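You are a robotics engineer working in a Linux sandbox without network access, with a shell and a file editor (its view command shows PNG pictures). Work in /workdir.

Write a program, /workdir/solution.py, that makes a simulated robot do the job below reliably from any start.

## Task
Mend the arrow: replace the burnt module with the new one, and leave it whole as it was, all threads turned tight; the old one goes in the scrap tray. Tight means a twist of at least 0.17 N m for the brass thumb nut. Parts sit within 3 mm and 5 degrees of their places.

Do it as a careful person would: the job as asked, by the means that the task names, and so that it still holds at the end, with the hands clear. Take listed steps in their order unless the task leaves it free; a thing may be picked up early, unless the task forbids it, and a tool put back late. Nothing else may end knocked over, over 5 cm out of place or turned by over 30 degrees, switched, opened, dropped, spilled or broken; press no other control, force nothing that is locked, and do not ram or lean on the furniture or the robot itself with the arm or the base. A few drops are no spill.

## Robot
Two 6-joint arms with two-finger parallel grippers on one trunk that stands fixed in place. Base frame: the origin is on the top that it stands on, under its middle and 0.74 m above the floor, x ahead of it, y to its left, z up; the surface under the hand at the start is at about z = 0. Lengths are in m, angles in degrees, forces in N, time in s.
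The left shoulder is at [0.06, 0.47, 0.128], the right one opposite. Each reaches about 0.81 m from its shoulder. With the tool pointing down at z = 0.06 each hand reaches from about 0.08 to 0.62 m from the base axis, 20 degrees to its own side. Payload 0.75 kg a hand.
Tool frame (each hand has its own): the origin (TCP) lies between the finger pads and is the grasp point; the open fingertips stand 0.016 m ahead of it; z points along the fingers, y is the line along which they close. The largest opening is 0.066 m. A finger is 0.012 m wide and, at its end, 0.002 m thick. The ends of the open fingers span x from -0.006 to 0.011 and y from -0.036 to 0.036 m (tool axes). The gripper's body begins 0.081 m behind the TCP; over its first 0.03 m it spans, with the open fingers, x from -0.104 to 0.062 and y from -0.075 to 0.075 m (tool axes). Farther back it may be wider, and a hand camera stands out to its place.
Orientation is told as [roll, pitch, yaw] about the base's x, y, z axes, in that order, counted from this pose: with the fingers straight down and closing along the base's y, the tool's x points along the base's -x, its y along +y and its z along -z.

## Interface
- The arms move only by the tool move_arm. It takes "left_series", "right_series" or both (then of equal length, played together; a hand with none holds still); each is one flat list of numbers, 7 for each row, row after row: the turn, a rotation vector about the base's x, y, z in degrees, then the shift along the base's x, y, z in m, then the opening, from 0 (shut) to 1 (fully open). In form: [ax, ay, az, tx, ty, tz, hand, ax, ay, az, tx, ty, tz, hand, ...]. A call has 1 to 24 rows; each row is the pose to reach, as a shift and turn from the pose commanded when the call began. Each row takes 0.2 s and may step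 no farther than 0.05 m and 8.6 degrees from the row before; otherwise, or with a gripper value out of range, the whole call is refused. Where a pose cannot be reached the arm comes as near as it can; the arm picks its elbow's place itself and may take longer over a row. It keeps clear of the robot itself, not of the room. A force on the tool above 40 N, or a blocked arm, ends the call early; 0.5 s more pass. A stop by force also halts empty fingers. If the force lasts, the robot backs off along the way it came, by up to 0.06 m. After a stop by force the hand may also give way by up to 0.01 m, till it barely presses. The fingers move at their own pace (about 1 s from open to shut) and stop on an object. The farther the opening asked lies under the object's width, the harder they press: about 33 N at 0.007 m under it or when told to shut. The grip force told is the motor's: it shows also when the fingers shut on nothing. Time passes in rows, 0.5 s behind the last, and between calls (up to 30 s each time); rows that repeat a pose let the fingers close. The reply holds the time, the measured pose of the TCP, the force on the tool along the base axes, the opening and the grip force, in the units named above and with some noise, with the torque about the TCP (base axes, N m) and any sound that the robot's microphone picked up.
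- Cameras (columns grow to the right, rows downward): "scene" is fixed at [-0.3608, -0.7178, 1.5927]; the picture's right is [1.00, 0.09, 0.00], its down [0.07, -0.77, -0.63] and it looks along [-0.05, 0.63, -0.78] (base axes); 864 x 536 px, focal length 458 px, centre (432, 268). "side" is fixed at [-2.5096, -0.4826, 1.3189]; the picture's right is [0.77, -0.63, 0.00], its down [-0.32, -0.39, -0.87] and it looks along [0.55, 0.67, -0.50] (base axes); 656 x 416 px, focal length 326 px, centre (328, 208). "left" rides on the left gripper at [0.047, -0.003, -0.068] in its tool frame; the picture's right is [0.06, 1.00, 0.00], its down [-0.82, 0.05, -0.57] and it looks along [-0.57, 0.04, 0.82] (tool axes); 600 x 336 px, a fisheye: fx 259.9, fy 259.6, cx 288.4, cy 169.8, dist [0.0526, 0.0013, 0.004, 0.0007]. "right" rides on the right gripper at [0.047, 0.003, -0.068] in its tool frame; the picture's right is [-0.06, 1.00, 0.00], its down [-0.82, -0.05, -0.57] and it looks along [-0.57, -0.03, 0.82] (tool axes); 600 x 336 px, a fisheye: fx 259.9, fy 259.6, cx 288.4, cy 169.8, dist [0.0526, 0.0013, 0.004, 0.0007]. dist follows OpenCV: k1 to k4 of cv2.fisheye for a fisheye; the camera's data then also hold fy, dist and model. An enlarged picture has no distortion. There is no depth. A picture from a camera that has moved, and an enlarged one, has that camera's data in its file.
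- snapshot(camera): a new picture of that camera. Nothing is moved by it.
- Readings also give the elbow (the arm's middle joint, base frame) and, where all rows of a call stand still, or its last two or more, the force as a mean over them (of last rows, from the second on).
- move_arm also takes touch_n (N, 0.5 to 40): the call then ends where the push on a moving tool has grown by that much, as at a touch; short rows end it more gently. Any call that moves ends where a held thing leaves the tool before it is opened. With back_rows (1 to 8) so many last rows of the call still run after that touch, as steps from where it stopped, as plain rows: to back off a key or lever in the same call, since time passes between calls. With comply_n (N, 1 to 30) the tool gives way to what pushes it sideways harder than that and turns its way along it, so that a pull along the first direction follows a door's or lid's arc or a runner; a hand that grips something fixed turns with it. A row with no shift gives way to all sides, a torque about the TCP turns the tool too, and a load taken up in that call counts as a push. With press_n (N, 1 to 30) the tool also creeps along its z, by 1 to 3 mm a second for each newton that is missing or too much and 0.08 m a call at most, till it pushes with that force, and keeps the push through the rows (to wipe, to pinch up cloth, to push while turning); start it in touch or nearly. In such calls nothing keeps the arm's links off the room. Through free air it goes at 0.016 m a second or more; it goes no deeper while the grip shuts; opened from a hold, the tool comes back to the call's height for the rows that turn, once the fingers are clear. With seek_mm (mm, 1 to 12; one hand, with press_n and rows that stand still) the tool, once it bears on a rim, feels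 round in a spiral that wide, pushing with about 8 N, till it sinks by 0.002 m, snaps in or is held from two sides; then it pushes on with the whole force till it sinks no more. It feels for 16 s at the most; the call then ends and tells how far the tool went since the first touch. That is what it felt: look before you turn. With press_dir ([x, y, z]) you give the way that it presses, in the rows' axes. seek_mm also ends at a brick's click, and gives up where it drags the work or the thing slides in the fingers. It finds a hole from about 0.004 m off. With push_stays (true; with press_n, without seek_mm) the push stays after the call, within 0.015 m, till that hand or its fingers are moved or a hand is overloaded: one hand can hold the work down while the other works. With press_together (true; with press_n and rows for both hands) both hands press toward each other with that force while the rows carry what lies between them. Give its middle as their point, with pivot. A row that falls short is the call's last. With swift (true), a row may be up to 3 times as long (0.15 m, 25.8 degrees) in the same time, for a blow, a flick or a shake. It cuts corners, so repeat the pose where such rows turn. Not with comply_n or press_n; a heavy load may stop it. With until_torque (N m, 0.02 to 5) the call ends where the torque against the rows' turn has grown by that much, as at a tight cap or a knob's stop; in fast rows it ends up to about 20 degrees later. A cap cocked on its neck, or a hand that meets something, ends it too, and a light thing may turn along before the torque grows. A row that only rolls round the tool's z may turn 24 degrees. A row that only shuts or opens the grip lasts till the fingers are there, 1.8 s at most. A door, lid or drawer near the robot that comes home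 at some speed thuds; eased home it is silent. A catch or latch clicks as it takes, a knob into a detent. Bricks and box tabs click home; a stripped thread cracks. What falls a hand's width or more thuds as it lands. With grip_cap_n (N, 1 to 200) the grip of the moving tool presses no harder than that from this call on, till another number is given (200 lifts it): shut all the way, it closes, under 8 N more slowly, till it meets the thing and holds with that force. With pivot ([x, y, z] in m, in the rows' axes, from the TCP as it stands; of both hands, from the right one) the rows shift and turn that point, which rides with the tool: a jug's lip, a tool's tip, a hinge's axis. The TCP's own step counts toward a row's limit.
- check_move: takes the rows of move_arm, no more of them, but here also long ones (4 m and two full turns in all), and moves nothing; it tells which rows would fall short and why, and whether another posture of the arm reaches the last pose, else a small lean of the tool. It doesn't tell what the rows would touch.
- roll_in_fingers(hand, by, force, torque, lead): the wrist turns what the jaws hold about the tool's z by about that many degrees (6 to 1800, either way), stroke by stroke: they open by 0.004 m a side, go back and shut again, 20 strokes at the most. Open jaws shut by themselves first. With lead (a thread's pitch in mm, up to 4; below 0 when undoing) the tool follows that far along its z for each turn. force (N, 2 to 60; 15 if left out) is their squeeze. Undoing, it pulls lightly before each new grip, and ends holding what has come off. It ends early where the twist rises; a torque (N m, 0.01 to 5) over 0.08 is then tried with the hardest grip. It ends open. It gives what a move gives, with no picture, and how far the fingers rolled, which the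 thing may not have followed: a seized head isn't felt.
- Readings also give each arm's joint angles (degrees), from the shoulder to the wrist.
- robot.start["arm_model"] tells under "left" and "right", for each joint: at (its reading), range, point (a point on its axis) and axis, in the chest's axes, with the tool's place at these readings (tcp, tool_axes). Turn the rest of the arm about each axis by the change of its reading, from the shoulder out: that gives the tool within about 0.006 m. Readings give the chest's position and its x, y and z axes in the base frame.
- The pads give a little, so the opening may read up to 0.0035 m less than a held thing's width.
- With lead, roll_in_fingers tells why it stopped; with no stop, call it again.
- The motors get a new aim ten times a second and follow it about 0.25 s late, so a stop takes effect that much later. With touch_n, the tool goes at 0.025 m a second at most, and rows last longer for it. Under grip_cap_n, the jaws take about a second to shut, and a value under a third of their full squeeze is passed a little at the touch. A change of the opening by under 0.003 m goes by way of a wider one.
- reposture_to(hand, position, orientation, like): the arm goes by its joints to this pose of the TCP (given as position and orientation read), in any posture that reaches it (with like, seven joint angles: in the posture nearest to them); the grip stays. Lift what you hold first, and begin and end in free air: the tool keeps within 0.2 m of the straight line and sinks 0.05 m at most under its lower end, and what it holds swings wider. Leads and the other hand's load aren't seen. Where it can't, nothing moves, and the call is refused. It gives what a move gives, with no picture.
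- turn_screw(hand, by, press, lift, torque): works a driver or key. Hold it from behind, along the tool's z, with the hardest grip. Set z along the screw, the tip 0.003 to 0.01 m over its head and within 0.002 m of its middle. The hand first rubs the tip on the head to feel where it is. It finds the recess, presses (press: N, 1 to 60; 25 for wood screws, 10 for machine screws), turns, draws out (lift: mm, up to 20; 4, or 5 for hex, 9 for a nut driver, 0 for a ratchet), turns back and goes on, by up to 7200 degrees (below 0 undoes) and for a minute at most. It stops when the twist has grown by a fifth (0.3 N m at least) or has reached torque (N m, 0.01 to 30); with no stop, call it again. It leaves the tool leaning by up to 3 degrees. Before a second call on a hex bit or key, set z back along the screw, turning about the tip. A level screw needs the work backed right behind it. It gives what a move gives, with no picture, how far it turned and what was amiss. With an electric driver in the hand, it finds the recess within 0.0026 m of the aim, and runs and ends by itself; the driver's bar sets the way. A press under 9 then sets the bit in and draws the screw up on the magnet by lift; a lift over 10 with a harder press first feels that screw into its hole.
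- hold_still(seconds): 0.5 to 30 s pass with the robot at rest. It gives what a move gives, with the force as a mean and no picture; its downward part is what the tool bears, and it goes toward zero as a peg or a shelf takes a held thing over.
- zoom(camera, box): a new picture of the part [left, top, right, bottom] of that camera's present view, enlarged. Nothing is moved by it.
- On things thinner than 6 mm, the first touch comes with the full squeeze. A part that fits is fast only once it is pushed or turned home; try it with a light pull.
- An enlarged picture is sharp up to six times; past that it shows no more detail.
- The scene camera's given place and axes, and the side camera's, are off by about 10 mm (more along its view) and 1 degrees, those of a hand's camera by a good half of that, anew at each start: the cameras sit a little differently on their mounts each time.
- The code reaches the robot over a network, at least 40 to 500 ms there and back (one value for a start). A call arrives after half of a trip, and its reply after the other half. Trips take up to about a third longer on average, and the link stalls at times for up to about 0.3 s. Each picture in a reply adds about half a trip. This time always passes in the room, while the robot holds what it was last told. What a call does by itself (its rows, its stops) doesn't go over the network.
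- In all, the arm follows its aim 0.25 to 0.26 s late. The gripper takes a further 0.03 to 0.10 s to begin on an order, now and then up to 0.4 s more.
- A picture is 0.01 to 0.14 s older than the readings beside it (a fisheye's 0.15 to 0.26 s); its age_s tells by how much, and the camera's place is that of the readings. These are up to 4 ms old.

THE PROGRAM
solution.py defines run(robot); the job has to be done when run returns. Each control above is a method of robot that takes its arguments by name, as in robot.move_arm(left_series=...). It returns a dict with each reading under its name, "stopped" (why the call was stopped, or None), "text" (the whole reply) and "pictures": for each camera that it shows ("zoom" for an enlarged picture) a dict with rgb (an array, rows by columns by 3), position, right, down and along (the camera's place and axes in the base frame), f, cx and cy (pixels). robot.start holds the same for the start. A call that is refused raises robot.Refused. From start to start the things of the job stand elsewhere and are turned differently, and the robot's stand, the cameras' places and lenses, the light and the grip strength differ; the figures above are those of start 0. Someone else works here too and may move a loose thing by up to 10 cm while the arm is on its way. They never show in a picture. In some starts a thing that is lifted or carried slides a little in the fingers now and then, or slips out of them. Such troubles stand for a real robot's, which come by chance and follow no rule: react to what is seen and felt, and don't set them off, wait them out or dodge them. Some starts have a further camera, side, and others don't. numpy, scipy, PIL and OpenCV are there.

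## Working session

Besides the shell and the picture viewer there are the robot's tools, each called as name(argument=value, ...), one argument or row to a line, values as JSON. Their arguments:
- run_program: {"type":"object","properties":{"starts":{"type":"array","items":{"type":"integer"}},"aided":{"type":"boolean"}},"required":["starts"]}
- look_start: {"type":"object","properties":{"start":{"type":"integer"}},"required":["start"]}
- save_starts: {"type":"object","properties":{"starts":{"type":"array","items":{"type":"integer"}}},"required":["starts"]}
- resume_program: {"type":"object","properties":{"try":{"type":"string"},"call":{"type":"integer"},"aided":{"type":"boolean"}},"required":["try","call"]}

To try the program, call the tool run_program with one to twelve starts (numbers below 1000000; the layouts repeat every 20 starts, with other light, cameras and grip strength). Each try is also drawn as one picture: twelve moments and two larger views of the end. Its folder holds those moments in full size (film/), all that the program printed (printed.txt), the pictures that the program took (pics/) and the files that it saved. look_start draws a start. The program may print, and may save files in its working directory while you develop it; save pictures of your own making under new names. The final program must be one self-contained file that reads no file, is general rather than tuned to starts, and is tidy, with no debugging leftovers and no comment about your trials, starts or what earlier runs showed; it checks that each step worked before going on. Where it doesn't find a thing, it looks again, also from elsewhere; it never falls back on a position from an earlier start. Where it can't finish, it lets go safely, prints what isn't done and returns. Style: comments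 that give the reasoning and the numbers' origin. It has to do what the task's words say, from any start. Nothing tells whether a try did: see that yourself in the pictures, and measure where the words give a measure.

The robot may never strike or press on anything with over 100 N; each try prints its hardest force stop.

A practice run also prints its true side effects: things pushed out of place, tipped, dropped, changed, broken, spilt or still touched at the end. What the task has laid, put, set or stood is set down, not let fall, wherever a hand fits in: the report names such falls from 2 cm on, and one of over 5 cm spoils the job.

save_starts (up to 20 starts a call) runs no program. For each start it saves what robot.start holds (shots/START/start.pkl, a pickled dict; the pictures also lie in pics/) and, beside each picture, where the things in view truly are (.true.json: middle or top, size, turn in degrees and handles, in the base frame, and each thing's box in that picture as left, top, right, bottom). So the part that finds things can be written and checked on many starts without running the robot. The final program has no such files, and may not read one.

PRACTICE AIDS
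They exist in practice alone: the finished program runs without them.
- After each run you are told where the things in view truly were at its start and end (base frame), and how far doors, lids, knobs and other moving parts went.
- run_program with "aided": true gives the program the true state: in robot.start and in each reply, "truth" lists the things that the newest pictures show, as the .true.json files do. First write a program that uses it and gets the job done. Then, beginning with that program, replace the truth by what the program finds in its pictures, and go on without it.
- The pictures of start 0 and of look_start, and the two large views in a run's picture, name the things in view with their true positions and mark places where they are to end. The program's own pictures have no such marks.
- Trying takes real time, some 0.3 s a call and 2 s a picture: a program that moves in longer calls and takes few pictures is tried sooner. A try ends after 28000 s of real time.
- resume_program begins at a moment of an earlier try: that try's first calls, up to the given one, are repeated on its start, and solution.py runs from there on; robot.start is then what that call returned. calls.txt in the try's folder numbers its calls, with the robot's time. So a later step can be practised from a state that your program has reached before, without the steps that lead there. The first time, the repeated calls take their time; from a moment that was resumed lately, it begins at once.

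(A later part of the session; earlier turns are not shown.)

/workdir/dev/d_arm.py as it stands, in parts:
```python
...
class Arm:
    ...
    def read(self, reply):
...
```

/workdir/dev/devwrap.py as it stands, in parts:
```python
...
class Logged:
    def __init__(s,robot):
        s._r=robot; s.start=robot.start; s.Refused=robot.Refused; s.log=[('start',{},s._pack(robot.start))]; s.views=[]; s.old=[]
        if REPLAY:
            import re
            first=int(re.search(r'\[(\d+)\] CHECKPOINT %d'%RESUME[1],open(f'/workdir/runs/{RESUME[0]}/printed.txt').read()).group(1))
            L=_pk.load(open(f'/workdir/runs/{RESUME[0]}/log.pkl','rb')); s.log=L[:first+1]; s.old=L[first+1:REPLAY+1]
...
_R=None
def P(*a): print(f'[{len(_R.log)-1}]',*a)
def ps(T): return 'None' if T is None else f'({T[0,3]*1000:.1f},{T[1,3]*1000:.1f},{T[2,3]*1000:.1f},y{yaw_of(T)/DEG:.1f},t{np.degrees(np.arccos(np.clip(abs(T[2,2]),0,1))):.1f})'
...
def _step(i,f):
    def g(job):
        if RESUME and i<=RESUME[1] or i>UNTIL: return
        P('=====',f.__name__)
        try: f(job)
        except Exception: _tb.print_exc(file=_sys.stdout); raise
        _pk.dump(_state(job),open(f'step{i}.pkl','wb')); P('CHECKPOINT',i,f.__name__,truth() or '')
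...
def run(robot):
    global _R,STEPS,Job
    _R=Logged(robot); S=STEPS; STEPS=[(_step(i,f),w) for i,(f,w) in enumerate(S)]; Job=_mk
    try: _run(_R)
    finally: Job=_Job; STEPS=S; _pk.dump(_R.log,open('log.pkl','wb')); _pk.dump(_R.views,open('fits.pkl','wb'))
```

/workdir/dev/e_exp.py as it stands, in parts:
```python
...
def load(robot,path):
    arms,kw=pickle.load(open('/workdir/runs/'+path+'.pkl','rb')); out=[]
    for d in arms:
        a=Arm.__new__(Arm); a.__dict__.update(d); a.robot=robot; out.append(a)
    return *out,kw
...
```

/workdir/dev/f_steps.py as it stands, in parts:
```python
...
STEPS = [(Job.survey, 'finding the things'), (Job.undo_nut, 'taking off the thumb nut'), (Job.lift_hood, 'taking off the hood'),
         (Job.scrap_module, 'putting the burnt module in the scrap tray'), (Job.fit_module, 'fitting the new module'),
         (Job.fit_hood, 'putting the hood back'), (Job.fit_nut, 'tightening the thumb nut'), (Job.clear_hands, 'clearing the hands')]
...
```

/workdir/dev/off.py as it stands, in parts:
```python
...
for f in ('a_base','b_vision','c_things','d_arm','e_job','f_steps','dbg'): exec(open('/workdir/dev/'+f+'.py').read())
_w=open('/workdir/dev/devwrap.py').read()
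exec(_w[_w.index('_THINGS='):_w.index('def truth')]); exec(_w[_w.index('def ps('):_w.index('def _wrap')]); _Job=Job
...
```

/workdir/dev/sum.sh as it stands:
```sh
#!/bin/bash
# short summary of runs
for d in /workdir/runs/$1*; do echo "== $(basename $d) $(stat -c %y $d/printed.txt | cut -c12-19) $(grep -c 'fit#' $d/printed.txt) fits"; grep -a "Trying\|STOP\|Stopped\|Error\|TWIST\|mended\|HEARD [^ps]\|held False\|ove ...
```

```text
[406]   roll -10 -> (296.7,88.4,62.9,y-80.1,t0.6) J6 -24.0 lead -1.01 F [-2.2  2.   8. ] T [ 0.   -0.16  0.49] op 0.0235 
[411]   fit#144 sign 0.89/283 (322.5,162.7,0.1,y-90.7,t0.3) d=[-0.12  1.82  0.06 -0.27  0.1  -0.67] s=0.1 
[411]   fit#145 thumb nut 0.91/73 (296.7,88.4,40.3,y-90.7,t0.4) d=[ 0.02  0.16 -0.46 -0.1  -0.04  0.  ] s=0.5 
[411]   off_seat thumb nut [-0.17  0.02 -0.45  0.04 -0.1  -0.  ] 
[413]   settle [-0.2   0.47 -0.12  0.31  0.67  0.  ] 
[414] GRIP thumb nut left 0.0241 (296.6,89.7,61.0,y88.2,t1.0) 
[414]   nut height -0.20 board (322.5,162.7,0.1,y-90.7,t0.3) 
[415]   press left 5 -> (296.5,89.7,60.9,y88.2,t1.0) F [-2.5  3.2  8.5] other [-0.3 -0.3  0. ] 
[416]   roll -10 -> (296.5,89.7,60.3,y78.7,t1.2) J6 134.4 lead -0.29 F [ 0.6 -1.8 10.2] T [ 0.12 -0.08  0.18] op 0.0238 
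[417]   roll -10 -> (297.1,90.3,59.7,y69.3,t1.2) J6 124.9 lead -0.83 F [-2.6  1.   7.1] T [ 0.04 -0.19  0.49] op 0.0235 
[417] TWIST 0.35 <6s>
[421]   fit#146 sign 0.94/268 (322.2,162.8,0.1,y-90.9,t0.2) d=[-0.29  0.04  0.11 -0.18  0.15 -0.23] s=0.2 
[421]   fit#147 thumb nut 0.82/66 (296.0,88.5,40.0,y-90.9,t0.5) d=[-0.2   0.2  -0.38  0.15  0.36 -0.  ] s=0.9 
[421]   off_seat thumb nut [-0.2  -0.2  -0.38 -0.36  0.15 -0.  ] 
[421] CHECKPOINT 6 fit_nut [('arrow sig', [0.323, 0.16, 0.024], -91.0, 0), ('grey hood', [0.322, 0.085, 0.026], -91.0, 0), ('new modul', [0.337, 0.085, 0.022], -91.0, 0), ('brass thu', [0.297, 0.086, 0.047], 148.0, 0), ('burnt mod', [0.299, -0.125, 0.014], -9.0, 0), ('scrap tra', [0.301, -0.122, 0.012], 118.0, 0), ('marked cl', [0.27, -0.53, 0.005], -90.0, 0), ('gel glue ', [0.385, -0.725, 0.061], -90.0, 0)]
[421] ===== clear_hands
[422] travel left (260.0,446.4,220.0,y0.0,t0.0) miss [ 0.08  0.31  6.62  0.03 -1.21  0.29] q [  6. -31. 119.   2.  90.   5.] sag [-0.3   0.12  0.29  0.18 -1.46 -0.3 ] 
[422] CHECKPOINT 7 clear_hands [('arrow sig', [0.323, 0.16, 0.024], -91.0, 0), ('grey hood', [0.322, 0.085, 0.026], -91.0, 0), ('new modul', [0.337, 0.085, 0.022], -91.0, 0), ('brass thu', [0.297, 0.086, 0.047], 148.0, 0), ('burnt mod', [0.299, -0.125, 0.014], -9.0, 0), ('marked cl', [0.27, -0.53, 0.005], -90.0, 0), ('gel glue ', [0.385, -0.725, 0.061], -90.0, 0), ('scrap tra', [0.301, -0.122, 0.012], 118.0, 0)]
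The arrow is mended.

start 217: the program ran to its end; ended at 962 s after 447 calls; force stops 0; side effects: none; picture: runs/040_start217/film.png
truly, at the start (base frame, m): arrow sign board middle [0.382, 0.149, 0.024], turned -61.0 degrees; grey hood middle [0.418, 0.083, 0.026], turned -61.0 degrees; new module middle [0.163, 0.103, 0.01], turned 90.0 degrees; brass thumb nut middle [0.396, 0.071, 0.047], turned -61.0 degrees; scrap tray top [0.278, -0.088, 0.004], turned 125.0 degrees; scrap tray middle [0.278, -0.088, 0.012], turned 125.0 degrees; blue neon vee middle [0.344, -0.265, 0.008], turned -86.0 degrees; long blue neon stroke middle [0.245, -0.265, 0.008], turned -93.0 degrees; orange neon curl middle [0.441, -0.29, 0.008], turned -98.0 degrees; arrow sign leaflet middle [0.62, 0.113, 0.133], turned -91.0 degrees
truly, at the end (base frame, m): arrow sign board middle [0.374, 0.15, 0.024], turned -66.0 degrees; grey hood middle [0.405, 0.082, 0.026], turned -66.0 degrees; new module middle [0.418, 0.088, 0.022], turned -66.0 degrees; brass thumb nut middle [0.382, 0.072, 0.047], turned -128.0 degrees; burnt module middle [0.275, -0.086, 0.014], turned -43.0 degrees; scrap tray top [0.278, -0.088, 0.004], turned 125.0 degrees; marked clear plate middle [0.32, -0.48, 0.005], turned -90.0 degrees; long blue neon stroke middle [0.245, -0.265, 0.008], turned -93.0 degrees; blue neon vee middle [0.344, -0.265, 0.008], turned -86.0 degrees; gel glue bottle middle [0.435, -0.675, 0.061], turned -90.0 degrees; orange neon curl middle [0.441, -0.29, 0.008], turned -98.0 degrees; orange neon arc middle [0.275, 0.764, 0.008], turned 180.0 degrees; cocktail sign leaflet middle [0.619, -0.48, 0.133], turned -90.0 degrees; yellow neon reel middle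 [0.595, 0.455, 0.018], turned -138.0 degrees; scrap tray middle [0.278, -0.088, 0.012], turned 125.0 degrees
ess left 5 -> (386.2,70.8,61.1,y-45.8,t0.9) F [-3.1  6.3  3.7] other [-0.8  0.   0.1] 
[427]   roll -10 -> (386.2,70.8,61.1,y-54.8,t1.0) J6 -4.0 lead -0.73 F [ 0.  -1.7 10.1] T [0.05 0.02 0.34] op 0.0238 
[428]   roll -10 -> (385.6,71.5,60.7,y-64.9,t1.2) J6 -14.1 lead -0.56 F [ 3.8 -4.6  9.6] T [0.07 0.04 0.33] op 0.0241 
[429]   roll -10 -> (385.6,72.0,60.3,y-74.7,t1.3) J6 -24.0 lead -0.72 F [-3.8  5.6  5.8] T [-0.09 -0.12  0.19] op 0.0235 
[430]   roll -10 -> (386.0,71.8,59.8,y-84.3,t1.3) J6 -33.5 lead -1.22 F [-1.6  2.   8.1] T [-0.06 -0.08  0.43] op 0.0235 
[435]   fit#178 sign 0.87/223 (376.4,149.5,0.2,y-64.7,t0.1) d=[-0.54  0.07  0.23  0.01  0.12 -0.22] s=0.2 
[435]   fit#179 thumb nut 0.85/68 (385.8,71.0,40.3,y-64.7,t0.1) d=[-0.13  0.07 -0.42 -0.09 -0.05  0.  ] s=0.4 
[435]   off_seat thumb nut [-0.12 -0.08 -0.42  0.   -0.1  -0.  ] 
[439]   settle [ 0.32 -0.19  0.39 -0.27 -0.23 -0.07] 
[440] GRIP thumb nut left 0.0235 (386.0,70.2,61.7,y93.4,t0.3) 
[440]   nut height 0.14 board (376.4,149.5,0.2,y-64.7,t0.1) 
[441]   press left 5 -> (386.0,70.2,61.7,y93.4,t0.3) F [-1.   0.3  9.5] other [-0.8  0.1 -0.3] 
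[442]   roll -10 -> (385.8,68.8,61.4,y84.5,t0.5) J6 135.3 lead -0.97 F [-2.   1.   9.3] T [-0.11  0.2   0.4 ] op 0.0241 
[442] TWIST 0.34 <5s>
[446]   fit#180 sign 0.94/268 (376.8,149.6,0.1,y-64.7,t0.1) d=[ 0.34  0.12  0.08  0.12 -0.   -0.07] s=0.2 
[446]   fit#181 thumb nut 0.69/56 (386.1,71.2,39.9,y-64.8,t0.0) d=[-0.08  0.2  -0.03 -0.15 -0.   -0.03] s=0.9 
[446]   off_seat thumb nut [-0.21  0.01 -0.03 -0.06 -0.13 -0.03] 
[446] CHECKPOINT 6 fit_nut [('arrow sig', [0.374, 0.15, 0.024], -66.0, 0), ('grey hood', [0.405, 0.082, 0.026], -66.0, 0), ('new modul', [0.418, 0.088, 0.022], -66.0, 0), ('brass thu', [0.382, 0.072, 0.047], -128.0, 0), ('burnt mod', [0.275, -0.086, 0.014], -43.0, 0), ('scrap tra', [0.278, -0.088, 0.012], 125.0, 0), ('marked cl', [0.32, -0.48, 0.005], -90.0, 0)]
[446] ===== clear_hands
[447] travel left (260.0,446.5,220.0,y0.0,t0.0) miss [ 0.78 -0.11 11.65 -0.28 -1.36  0.08] q [ 10. -30. 118.  -6.  91.   7.] sag [ 0.03  0.1   0.8   0.11 -1.41  0.1 ] 
[447] CHECKPOINT 7 clear_hands [('arrow sig', [0.374, 0.15, 0.024], -66.0, 0), ('grey hood', [0.405, 0.082, 0.026], -66.0, 0), ('new modul', [0.418, 0.088, 0.022], -66.0, 0), ('brass thu', [0.382, 0.072, 0.047], -128.0, 0), ('burnt mod', [0.275, -0.086, 0.014], -43.0, 0), ('marked cl', [0.32, -0.48, 0.005], -90.0, 0), ('scrap tra', [0.278, -0.088, 0.012], 125.0, 0)]
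The arrow is mended.
```

```bash
cd /workdir/dev; python3 - <<'E'
s=open('devwrap.py').read()
s=s.replace("def P(*a): print(f'[{len(_R.log)-1}]',*a)","import builtins as _bi\n_F=None\ndef P(*a): _bi.print(f'[{len(_R.log)-1}]',*a,file=_F,flush=True)\ndef print(*a): P(*a); _bi.print(*a)")
s=s.replace("_tb.print_exc(file=_sys.stdout); raise","_tb.print_exc(file=_F); raise")
s=s.replace("    global _R,STEPS,Job\n","    global _R,STEPS,Job,_F\n    _F=open('trace.txt','w')\n")
s=s.replace("/printed.txt').read()","/trace.txt').read()")
open('devwrap.py','w').write(s)
E
for d in ../runs/*/; do [ -f $d/printed.txt ] && cp $d/printed.txt $d/trace.txt; done; sed -i 's/printed.txt/trace.txt/g' sum.sh; ./sum.sh 040 | grep -v "^\[" | grep -v "TWIST\|mended" | head -50; grep -av "fit#\|settle" ../runs/040_start212/trace.txt | awk '/nut height/{n++} n>=8' | cut -c1-190 | head -48
```

```text
== 040_start201 19:21:08 130 fits
   [216]   held False [  8.27   0.29 -23.81] tilt 30.5 
== 040_start202 19:21:08 150 fits
   [226]   held False [ -9.76   0.48 -25.94] tilt 29.9 
   Trying again: the hood has not gone all the way down.
== 040_start204 19:21:08 136 fits
   [207]   held False [ -9.34  -0.37 -26.63] tilt 29.8 
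== 040_start205 19:21:08 150 fits
   [220]   held False [ -9.78  -0.37 -25.65] tilt 30.2 
   Trying again: the thumb nut stands on the stud's end.
== 040_start207 19:21:08 153 fits
   Trying again: the hood has not gone all the way down.
== 040_start208 19:21:08 142 fits
   Trying again: the thumb nut was moved.
== 040_start210 19:21:08 181 fits
   [221]   held False [  7.88  -0.4  -22.81] tilt 30.3 
   Trying again: the thumb nut slipped out of the fingers.
== 040_start211 19:21:08 136 fits
== 040_start212 19:21:08 61 fits
   [184]   STOP stopped in row 11 (left hand): the held thing left the tool; the commanded pose is now the measured one
   Trying again: the thumb nut slipped out of the fingers.
   Trying again: the thumb nut cannot be gripped where it lies.
   Trying again: the thumb nut cannot be gripped where it lies.
   Trying again: the thumb nut cannot be gripped where it lies.
   Trying again: the thumb nut cannot be gripped where it lies.
   Trying again: the thumb nut cannot be gripped where it lies.
   Trying again: the thumb nut cannot be gripped where it lies.
   Trying again: the thumb nut cannot be gripped where it lies.
   Trying again: the thumb nut cannot be gripped where it lies.
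   Stopped: the thumb nut cannot be gripped where it lies. Not done: taking off the thumb nut; taking off the hood; putting the burnt module in the scrap tray; fitting the n
== 040_start213 19:21:08 142 fits
   [215]   held False [  8.59  -0.49 -23.67] tilt 30.1 
== 040_start214 19:21:08 135 fits
== 040_start217 19:21:08 146 fits
[170]   nut height 5.19 board (180.7,80.0,0.8,y-54.4,t0.2) 
[171]   roll 290 -> (205.1,8.7,66.1,y72.8,t0.9) J6 144.5 lead 0.30 F [0.8 0.8 6.4] T [ 0.17  0.09 -0.06] op 0.0242 
[176]   off_seat thumb nut [-0.01  0.11  0.25 -0.04  0.06  0.  ] 
[178] GRIP thumb nut left 0.0234 (204.1,6.4,67.1,y142.8,t0.2) 
[178]   nut height 5.44 board (180.7,82.2,0.7,y-54.5,t0.2) 
[179]   roll 290 -> (203.7,6.0,67.0,y72.4,t0.4) J6 145.0 lead 0.18 F [  4.2 -10.9   0.2] T [ 0.1   0.04 -0.09] op 0.0234 
[182]   held True [  1.33   0.22 -20.4 ] tilt 0.4 
[182]   over_seat [  1.15  -0.16  11.45   0.45  -0.09 -70.47] 
[184]   STOP stopped in row 11 (left hand): the held thing left the tool; the commanded pose is now the measured one
Trying again: the thumb nut slipped out of the fingers.
[186] RECOVER [('arrow sig', [0.19, 0.085, 0.024], -53.0, 0), ('grey hood', [0.234, 0.025, 0.026], -53.0, 0), ('new modul', [0.297, -0.16, 0.01], -135.0, 0), ('brass thu', [0.468, 0.026, 0.0
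[187] travel left (321.0,97.1,110.0,y72.5,t0.0) miss [-1.25  1.42 -7.1   0.91  0.78  0.03] q [ 55.  23.  83.  -3.  75. 127.] sag [ 0.03 -1.16 -0.32 -0.18 -0.3   0.07] 
[190] travel left (433.9,47.0,103.4,y-166.0,t20.0) miss [-1.78  1.16 -1.24  0.34 -0.22 -0.16] q [  49.   31.   72.   -3.   56. -119.] sag [-0.16 -0.86 -1.04  0.26  0.02 -0.07] 
[191] FOUND thumb nut (456.1,10.8,13.2,y70.1,t90.0) back 0.439 <5s>
[191] plan thumb nut 80 places -> None 
Trying again: the thumb nut cannot be gripped where it lies.
[191] RECOVER [('arrow sig', [0.19, 0.085, 0.024], -53.0, 0), ('grey hood', [0.234, 0.025, 0.026], -53.0, 0), ('new modul', [0.297, -0.16, 0.01], -135.0, 0), ('brass thu', [0.468, 0.026, 0.0
[192] travel left (432.9,45.8,103.4,y-164.8,t20.0) miss [ 0.35 -0.21 -0.45  0.23  0.16  0.05] q [  49.   31.   71.   -3.   57. -118.] sag [-0.16 -1.14 -0.58  0.32 -0.44 -0.14] 
[193] FOUND thumb nut (456.1,10.6,13.2,y64.2,t90.0) back 0.439 
[193] plan thumb nut 80 places -> None 
Trying again: the thumb nut cannot be gripped where it lies.
[193] RECOVER [('arrow sig', [0.19, 0.085, 0.024], -53.0, 0), ('grey hood', [0.234, 0.025, 0.026], -53.0, 0), ('new modul', [0.297, -0.16, 0.01], -135.0, 0), ('brass thu', [0.468, 0.026, 0.0
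[194] travel left (433.0,45.7,103.4,y-163.4,t20.0) miss [ 0.9  -1.99 -1.09 -0.57  0.   -0.27] q [  49.   31.   72.   -2.   56. -117.] sag [-0.16 -1.36 -0.52 -0.26  0.15  0.41] 
[195] FOUND thumb nut (456.1,10.5,13.3,y62.7,t90.0) back 0.439 
[195] plan thumb nut 80 places -> None 
Trying again: the thumb nut cannot be gripped where it lies.
[195] RECOVER [('arrow sig', [0.19, 0.085, 0.024], -53.0, 0), ('grey hood', [0.234, 0.025, 0.026], -53.0, 0), ('new modul', [0.297, -0.16, 0.01], -135.0, 0), ('brass thu', [0.468, 0.026, 0.0
[196] travel left (433.0,45.5,103.4,y-162.2,t20.0) miss [ 0.59  1.27 -1.26  0.06  0.13  0.38] q [  49.   31.   72.   -3.   57. -115.] sag [-0.05 -1.38 -0.7  -0.22  0.22  0.12] 
[197] FOUND thumb nut (456.2,10.7,13.2,y69.1,t89.9) back 0.439 
[197] plan thumb nut 80 places -> None 
Trying again: the thumb nut cannot be gripped where it lies.
[197] RECOVER [('arrow sig', [0.19, 0.085, 0.024], -53.0, 0), ('grey hood', [0.234, 0.025, 0.026], -53.0, 0), ('new modul', [0.297, -0.16, 0.01], -135.0, 0), ('brass thu', [0.468, 0.026, 0.0
[198] travel left (433.0,45.8,103.4,y-160.6,t20.0) miss [ 0.2   1.03 -0.45  0.26  0.08 -0.25] q [  49.   31.   72.   -3.   57. -114.] sag [ 0.04 -1.42 -0.66 -0.22 -0.03  0.48] 
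[199] FOUND thumb nut (456.3,10.4,13.3,y50.8,t90.0) back 0.439 
[199] plan thumb nut 80 places -> None 
Trying again: the thumb nut cannot be gripped where it lies.
[199] RECOVER [('arrow sig', [0.19, 0.085, 0.024], -53.0, 0), ('grey hood', [0.234, 0.025, 0.026], -53.0, 0), ('new modul', [0.297, -0.16, 0.01], -135.0, 0), ('brass thu', [0.468, 0.026, 0.0
[200] travel left (433.1,45.5,103.4,y-159.7,t20.0) miss [ 1.23  0.65  1.87  0.18 -0.27  0.37] q [  49.   31.   71.   -3.   57. -112.] sag [ 0.04 -1.42 -0.37  0.29 -0.32 -0.05] 
[201] FOUND thumb nut (456.3,10.5,13.2,y67.8,t89.9) back 0.439 
[201] plan thumb nut 80 places -> None 
Trying again: the thumb nut cannot be gripped where it lies.
[201] RECOVER [('arrow sig', [0.19, 0.085, 0.024], -53.0, 0), ('grey hood', [0.234, 0.025, 0.026], -53.0, 0), ('new modul', [0.297, -0.16, 0.01], -135.0, 0), ('brass thu', [0.468, 0.026, 0.0
[202] travel left (433.1,45.6,103.4,y-158.2,t20.0) miss [ 0.89 -1.26  2.43 -0.3  -0.23 -0.02] q [  49.   31.   71.   -3.   57. -111.] sag [ 0.04 -1.42 -0.04  0.26 -0.3  -0.03] 
[203] FOUND thumb nut (456.3,10.4,13.2,y65.1,t90.0) back 0.439 
[203] plan thumb nut 80 places -> None 
Trying again: the thumb nut cannot be gripped where it lies.
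[203] RECOVER [('arrow sig', [0.19, 0.085, 0.024], -53.0, 0), ('grey hood', [0.234, 0.025, 0.026], -53.0, 0), ('new modul', [0.297, -0.16, 0.01], -135.0, 0), ('brass thu', [0.468, 0.026, 0.0
[204] travel left (433.1,45.4,103.4,y-157.0,t20.0) miss [-0.96  1.19 -1.85  0.04  0.24  0.24] q [  49.   31.   72.   -3.   56. -110.] sag [ 0.04 -1.31 -0.55  0.16 -0.1  -0.23] 
```

```bash
cd /workdir/runs; python3 - <<'E'
import pickle,numpy as np
for run in ('040_start212','040_start210'):
    L=pickle.load(open(run+'/log.pkl','rb'))
    T=open(run+'/trace.txt').read().split('\n')
    i=[k for k,l in enumerate(T) if 'slipped' in l][0]
    print('\n'.join(l[:200] for l in [x for x in T[i-30:i+14] if 'fit#' not in x and 'settle' not in x][-22:]))
    import re
    c=int(re.match(r'\[(\d+)',T[i-1])[1])
    for j in range(c-3,c+4):
        n,k,r=L[j]; print(j,n,len(k.get('left_series',[]))//7,r.get('heard'),r.get('left_position'),r.get('left_opening'),r.get('clock'),(r.get('stopped') or '')[:40])
    print([t for t in L[0][2]['truth'] if 'arrow sign leaf' in t['name']])
E
```

```text
[140]   nut height 3.49 board (181.2,81.0,0.9,y-54.4,t0.3) 
[141]   roll 290 -> (204.5,5.7,67.3,y72.0,t0.9) J6 144.7 lead 0.53 F [ 0.8 -3.7  0.2] T [ 0.04 -0.02 -0.13] op 0.0238 
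[146]   off_seat thumb nut [-0.16  0.05  0.78  0.01 -0.03  0.  ] 
[157] GRIP thumb nut left 0.0238 (203.6,5.2,65.4,y142.9,t0.6) 
[157]   nut height 4.26 board (180.8,79.6,0.5,y-54.6,t0.3) 
[158]   roll 290 -> (204.9,5.9,65.8,y72.7,t0.4) J6 144.7 lead 0.35 F [ 0.7 -1.8  4.3] T [-0.16 -0.01 -0.1 ] op 0.0238 
[163]   off_seat thumb nut [-0.22  0.23  0.93 -0.02  0.01  0.  ] 
[170] GRIP thumb nut left 0.0242 (203.0,6.9,65.6,y142.6,t0.7) 
[170]   nut height 5.19 board (180.7,80.0,0.8,y-54.4,t0.2) 
[171]   roll 290 -> (205.1,8.7,66.1,y72.8,t0.9) J6 144.5 lead 0.30 F [0.8 0.8 6.4] T [ 0.17  0.09 -0.06] op 0.0242 
[176]   off_seat thumb nut [-0.01  0.11  0.25 -0.04  0.06  0.  ] 
[178] GRIP thumb nut left 0.0234 (204.1,6.4,67.1,y142.8,t0.2) 
[178]   nut height 5.44 board (180.7,82.2,0.7,y-54.5,t0.2) 
[179]   roll 290 -> (203.7,6.0,67.0,y72.4,t0.4) J6 145.0 lead 0.18 F [  4.2 -10.9   0.2] T [ 0.1   0.04 -0.09] op 0.0234 
[182]   held True [  1.33   0.22 -20.4 ] tilt 0.4 
[182]   over_seat [  1.15  -0.16  11.45   0.45  -0.09 -70.47] 
[184]   STOP stopped in row 11 (left hand): the held thing left the tool; the commanded pose is now the measured one
Trying again: the thumb nut slipped out of the fingers.
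[186] RECOVER [('arrow sig', [0.19, 0.085, 0.024], -53.0, 0), ('grey hood', [0.234, 0.025, 0.026], -53.0, 0), ('new modul', [0.297, -0.16, 0.01], -135.0, 0), ('brass thu', [0.468, 0.026, 0.012], 167.0
[187] travel left (321.0,97.1,110.0,y72.5,t0.0) miss [-1.25  1.42 -7.1   0.91  0.78  0.03] q [ 55.  23.  83.  -3.  75. 127.] sag [ 0.03 -1.16 -0.32 -0.18 -0.3   0.07] 
[190] travel left (433.9,47.0,103.4,y-166.0,t20.0) miss [-1.78  1.16 -1.24  0.34 -0.22 -0.16] q [  49.   31.   72.   -3.   56. -119.] sag [-0.16 -0.86 -1.04  0.26  0.02 -0.07] 
[191] FOUND thumb nut (456.1,10.8,13.2,y70.1,t90.0) back 0.439 <5s>
181 move_arm 6 None [0.214, 0.0031, 0.0698] 0.0234 409.3 
182 snapshot 0 None None None None 
183 move_arm 7 None [0.2138, 0.0033, 0.0766] 0.0234 412.4 
184 move_arm 17 None [0.3307, 0.0975, 0.0888] 0.0 415.8 stopped in row 11 (left hand): the held 
185 reposture_to 0 None [0.3301, 0.0984, 0.0855] 0.0 416.8 
186 reposture_to 0 None [0.33, 0.0986, 0.0851] 0.0 417.9 
187 move_arm 5 None [0.33, 0.1001, 0.0999] 0.0655 419.8 
[{'name': 'arrow sign leaflet', 'centre': [0.573, 0.088, 0.133], 'size': [0.42, 0.193, 0.265], 'yaw': -87.0, 'tilt': 0, 'foot_top_z': [0.0, 0.265]}]
[439]   roll -10 -> (171.3,56.6,64.3,y-73.6,t0.8) J6 4.3 lead 0.19 F [-0.5 -1.4  0.1] T [-0.1  -0.16  0.21] op 0.024 
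[440]   roll -10 -> (171.4,56.7,64.4,y-83.1,t0.8) J6 -5.2 lead -0.30 F [ 0.1 -0.2  0.1] T [-0.09 -0.19  0.3 ] op 0.024 
[441]   press left 5 -> (170.4,56.5,62.6,y-83.3,t1.0) F [ 0.1 -1.9  8.2] other [ 1.5 -0.6  1.2] 
[442]   roll -10 -> (170.7,57.3,62.3,y-92.8,t1.1) J6 -15.1 lead -0.13 F [-0.6 -1.4  8. ] T [ 0.15 -0.08  0.25] op 0.0238 
[443]   roll -10 -> (171.3,58.3,62.2,y-102.7,t1.3) J6 -25.1 lead -0.14 F [-1.6  5.7  7.8] T [ 0.12 -0.11  0.31] op 0.0236 
[444]   roll -10 -> (171.6,58.3,61.9,y-112.6,t1.4) J6 -35.1 lead -0.09 F [-2.3  4.7  4.6] T [-0.14 -0.13  0.42] op 0.0236 
[449]   off_seat thumb nut [-0.11 -0.15 -0.29  0.07  0.    0.  ] 
[452] GRIP thumb nut left 0.0237 (169.5,54.8,61.5,y66.6,t0.5) 
[452]   nut height -0.13 board (167.2,134.3,1.0,y-69.3,t0.3) 
[453]   press left 5 -> (169.3,54.8,61.5,y66.6,t0.5) F [ 0.5  0.  11.9] other [-1.1  0.4  0.4] 
[454]   roll -10 -> (168.4,53.6,61.4,y57.0,t0.9) J6 135.2 lead -0.30 F [-1.   0.9  8.1] T [0.07 0.05 0.17] op 0.0238 
[455]   roll -10 -> (166.4,52.6,61.4,y47.0,t1.0) J6 125.4 lead -0.46 F [-0.3 -5.3 10.3] T [0.15 0.1  0.33] op 0.0232 
[456]   roll -10 -> (164.1,51.7,61.4,y36.4,t1.3) J6 114.9 lead 0.01 F [-0.8 -6.3 10.6] T [0.24 0.22 0.22] op 0.0222 
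[457]   roll -10 -> (161.7,52.0,61.4,y26.5,t1.4) J6 105.2 lead -0.22 F [-2.6 -3.5 10.6] T [ 0.12 -0.07  0.3 ] op 0.0208 
Trying again: the thumb nut slipped out of the fingers.
[460] RECOVER [('arrow sig', [0.161, 0.135, 0.04], -64.0, 7), ('grey hood', [0.195, 0.068, 0.044], -64.0, 7), ('new modul', [0.207, 0.075, 0.038], -64.0, 7), ('brass thu', [0.174, 0.059, 0.068], -150.
[462] travel left (160.8,52.5,110.0,y16.2,t0.0) miss [ 0.95 -1.33  6.14 -0.67 -0.03 -0.21] q [77. 16. 90. -1. 71. 96.] sag [ 0.24 -0.65  0.41 -0.   -1.31  0.5 ] 
[463] FOUND thumb nut (165.6,52.1,40.4,y-64.2,t0.2) back 0.360 
[464] travel left (165.6,52.1,110.0,y16.0,t0.0) miss [-1.36 -0.08  2.17 -0.13 -0.37 -0.09] q [77. 17. 90. -2. 71. 96.] sag [-0.09 -0.34  0.41  0.34 -1.37  0.16] 
[465] FOUND thumb nut (165.2,52.6,41.1,y-64.3,t0.2) back 0.360 
[465] stroke [-145.  145.] 
[467] travel left (165.1,52.7,91.1,y135.5,t0.1) miss [-0.21 -0.61 -1.93  0.2   0.33  0.28] q [  76.   18.   92.   -1.   68. -145.] sag [-0.01 -0.74  0.62  0.04 -1.46  0.07] 
454 move_arm 4 None [0.1695, 0.0457, 0.0614] 0.0238 837.1 
455 move_arm 4 None [0.1675, 0.0447, 0.0615] 0.0232 838.5 
456 move_arm 4 None [0.1652, 0.0438, 0.0614] 0.0222 839.9 
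457 move_arm 4 None [0.1627, 0.0441, 0.0614] 0.0208 841.3 
458 move_arm 4 None [0.1609, 0.0452, 0.0612] 0.0193 842.7 
459 move_arm 3 None [0.1609, 0.0451, 0.0613] 0.0192 844.0 
460 move_arm 10 None [0.1601, 0.0471, 0.0834] 0.0166 846.6 
[{'name': 'arrow sign leaflet', 'centre': [0.554, 0.008, 0.133], 'size': [0.42, 0.193, 0.265], 'yaw': -93.0, 'tilt': 0, 'foot_top_z': [0.0, 0.265]}]
```

View /workdir/runs/040_start212/film.png

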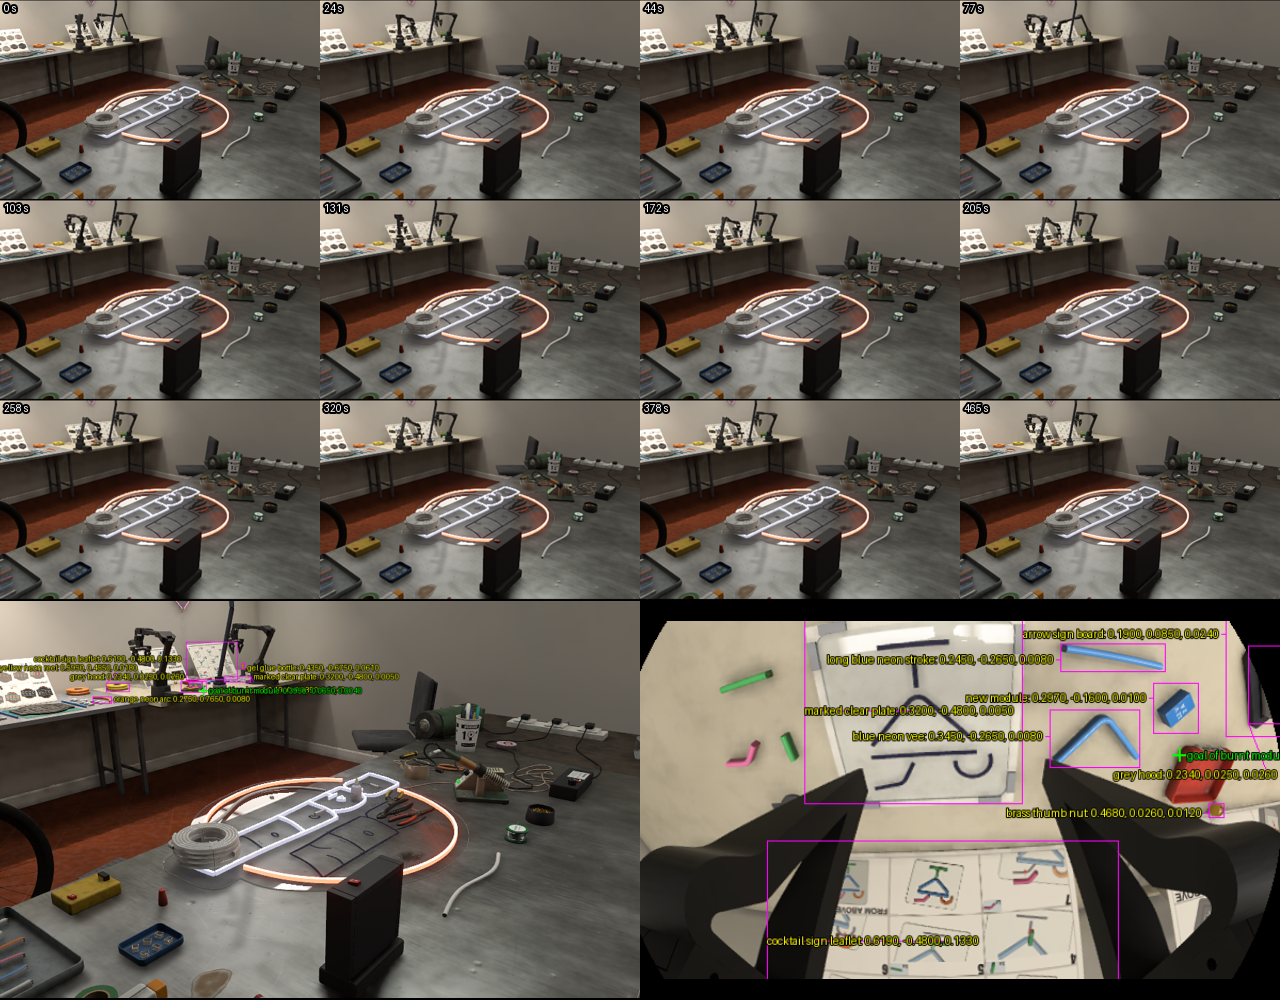

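```bash
cd /workdir/runs; for r in 202 207 205 208; do echo == $r; grep -av "fit#\|settle" 040_start$r/trace.txt | grep -a -B11 -A9 "Trying" | grep -av "RECOVER" | cut -c1-135; done
```

```text
== 202
[290]   over_seat [ 0.29 -0.09 47.11 -0.3   0.38 -0.01] 
[291]   held True [ -0.1    0.21 -29.53] tilt 0.5 
[291]   over_seat [ 0.4  -0.06 47.29 -0.29  0.34 -0.03] 
[303]   held True [ -0.12   0.18 -29.47] tilt 0.5 
[303]   over_seat [-0.74 -0.99 10.56 -0.09  0.22 -0.07] 
[312]   held True [ -0.09   0.21 -29.51] tilt 0.6 
[312]   over_seat [-0.17 -0.5  12.18  0.1   0.15 -0.02] 
[313]   set_down 12.2 -> (258.9,63.0,45.9,y-12.6,t0.7) F [ 0.8 -0.2 11.3] load (259.0,62.9,16.4,y-102.7,t0.6) 
[314]   press left 6 -> (258.7,63.4,45.4,y-12.6,t0.6) F [-2.2  4.  10.7] other [-0.9 -0.8 -0.8] 
[315]   held True [ -0.12   0.19 -29.43] tilt 0.6 
[315]   over_seat [ 1.03  1.13  2.7   0.46  0.02 -0.07] 
Trying again: the hood has not gone all the way down.
[318] travel left (257.8,64.7,89.7,y-12.5,t0.5) miss [-1.45 -0.26 -0.42  0.03 -0.21 -0.34] q [63. 23. 86. -2. 74. 48.] sag [-0.01 -0.8 
[319]   held True [ -0.02   0.19 -29.51] tilt 0.6 
[319]   over_seat [-0.07 -0.3  47.48  0.41 -0.18 -0.13] 
[320]   held True [ -0.03   0.22 -29.51] tilt 0.6 
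[320]   over_seat [ 0.09 -0.18 47.64  0.39 -0.16 -0.09] 
[323]   held True [ -0.05   0.17 -29.47] tilt 0.6 
[323]   over_seat [ 0.23 -0.61 10.45 -0.2   0.03 -0.13] 
[324]   set_down 10.4 -> (258.4,64.0,42.5,y-12.6,t0.6) F [ 1.6 -2.1 10.5] load (258.2,63.9,13.0,y-102.7,t0.3) 
== 207
[287]   over_seat [ 0.81 -1.18 46.01 -0.45 -0.12 -0.  ] 
[288]   held True [ -1.04  -0.16 -27.33] tilt 0.5 
[288]   over_seat [ 1.17 -1.35 45.9  -0.52 -0.06 -0.09] 
[295]   held True [ -1.09  -0.13 -27.3 ] tilt 0.5 
[295]   over_seat [-1.23 -0.12 10.    0.08  0.27  0.27] 
[297]   held True [ -1.08  -0.12 -27.3 ] tilt 0.5 
[297]   over_seat [ 0.7   0.04 10.8  -0.01  0.08  0.19] 
[298]   set_down 10.8 -> (222.9,26.4,46.8,y3.8,t1.0) F [-0.1  1.8 13.4] load (222.1,25.8,19.5,y-86.3,t1.4) 
[299]   press left 6 -> (223.0,26.3,46.8,y3.8,t1.0) F [ 0.3  1.1 11.2] other [ 0.3  0.9 -0.5] 
[300]   held True [ -2.49  -0.07 -27.03] tilt 5.3 
[300]   over_seat [ 5.54 -0.43  7.26 -4.86 -1.33  0.06] 
Trying again: the hood has not gone all the way down.
[303] travel left (220.8,31.1,86.7,y3.7,t5.3) miss [ 0.03 -1.01  1.39 -0.16  0.2  -0.47] q [73. 25. 82. -8. 71. 76.] sag [ 0.08 -0.58 -
[304]   held True [ -2.49  -0.08 -27.04] tilt 5.3 
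[304]   over_seat [ 0.23 -0.26 47.81 -0.27  0.03 -0.33] 
[305]   held True [ -2.47  -0.06 -27.07] tilt 5.3 
[305]   over_seat [ 0.14 -0.27 48.47 -0.23 -0.08 -0.3 ] 
[308]   held True [ -2.55  -0.07 -26.99] tilt 5.4 
[308]   over_seat [ 0.55 -0.16 11.93 -0.   -0.09  0.14] 
[309]   set_down 11.9 -> (221.1,30.4,39.0,y3.6,t5.5) F [ 1.   0.  10.9] load (221.1,30.4,11.9,y-86.3,t0.2) 
== 205
[321]   over_seat [ 0.53  0.92 15.53  0.    0.76  0.38] 
[322]   held True [  0.18   0.26 -20.47] tilt 1.3 
[322]   over_seat [ 0.23  1.69 16.01  0.12  0.91  0.39] 
[329]   held True [  0.33   0.32 -20.66] tilt 1.4 
[329]   over_seat [ 0.63 -1.76  2.44 -0.16 -0.05  0.08] 
[332]   held True [  0.4    0.32 -20.7 ] tilt 1.6 
[332]   over_seat [ 0.62  0.4   5.26  0.53 -0.08 -0.  ] 
[333]   set_down 5.3 -> (174.6,117.8,67.8,y70.5,t2.0) F [-1.6  0.5 13.2] load (174.5,117.6,47.1,y70.3,t0.6) 
[334]   roll -289 -> (172.3,117.1,67.5,y141.8,t2.0) J6 -144.3 lead -0.45 F [-2.8  0.4 10.4] T [0.16 0.19 0.18] op 0.0238 
[335]   held True [  0.37   0.16 -20.42] tilt 0.8 
[335]   over_seat [   3.94    0.49    0.86    1.89   -1.16 -109.23] 
Trying again: the thumb nut stands on the stud's end.
[337] stroke [-145.  145.] 
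[339] travel left (172.8,120.3,82.6,y71.0,t0.9) miss [ 0.34 -1.76  0.32 -0.27  0.31  0.11] q [ 73.   8. 109.  -3.  62. 145.] sag [ 0.16
[340]   held True [  0.2    0.26 -20.09] tilt 1.0 
[340]   over_seat [ 2.04  0.06 16.2  -0.15 -0.4   0.06] 
[342]   held True [  0.24   0.22 -20.13] tilt 1.1 
[342]   over_seat [-1.03 -0.25 15.4  -0.21  0.49 -0.02] 
[343]   held True [  0.08   0.23 -19.94] tilt 0.9 
[343]   over_seat [-0.48  0.07 15.46 -0.17  0.16  0.08] 
== 208
[299]   set_down 12.3 -> (272.9,15.9,39.5,y51.9,t0.4) F [-0.1  2.2  8. ] load (273.4,16.5,12.7,y-37.8,t0.3) 
[300]   press left 6 -> (272.9,16.0,39.4,y51.9,t0.4) F [ 2.1 -3.9 10.1] other [ 0.2  0.1 -0.8] 
[301]   held True [  0.66  -0.04 -26.74] tilt 0.2 
[301]   over_seat [-0.42 -0.18 -0.31  0.34 -0.33  0.06] 
[305]   off_seat hood [-0.52 -0.21 -0.4   0.18 -0.01 -0.03] 
[305] CHECKPOINT 5 fit_hood [('arrow sig', [0.216, 0.063, 0.024], -38.0, 0), ('grey hood', [0.274, 0.016, 0.026], -38.0, 0), ('new modu
[305] ===== fit_nut
[306] travel left (339.6,119.9,110.0,y51.4,t0.0) miss [ 0.35  0.74  4.84 -0.45 -0.1   0.27] q [ 52.  20.  86.  -2.  73. 102.] sag [ 0.2
[307] FOUND thumb nut (339.7,120.0,-0.1,y-105.1,t0.0) back 0.445 
[307] plan thumb nut 8 places -> left (-0.0,0.0,21.0,y0.0,t0.0) 
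[309] travel left (339.7,120.0,49.9,y-105.1,t0.0) miss [-0.92 -1.17  1.46 -0.09 -0.36 -0.14] q [ 53.  24.  92.  -3.  62. -54.] sag [-0.
Trying again: the thumb nut was moved.
[312] travel left (339.7,120.0,110.0,y-105.6,t0.0) miss [ 0.63 -0.07  0.58  0.33  0.13  0.28] q [ 53.  21.  85.  -3.  73. -54.] sag [-0
[314] travel left (389.7,52.5,110.0,y14.7,t0.0) miss [ 0.98 -1.09  0.27 -0.48 -0.22 -0.27] q [53. 38. 56. -2. 84. 66.] sag [-0.02 -0.97
[315] FOUND thumb nut (389.2,54.0,0.1,y60.4,t0.0) back 0.445 <6s>
[315] plan thumb nut 8 places -> left (0.0,-0.0,21.0,y0.0,t0.0) 
[316] travel left (389.2,54.0,50.1,y60.4,t0.0) miss [ 0.73 -0.05  2.17 -0.13 -0.35  0.18] q [ 53.  40.  64.  -3.  74. 112.] sag [-0.02 
[326] GRIP thumb nut left 0.0239 (388.9,53.0,23.7,y57.4,t0.3) 
[328]   held True [  1.17  -0.01 -21.48] tilt 0.6 
[328] stroke [-145.  145.] 
```

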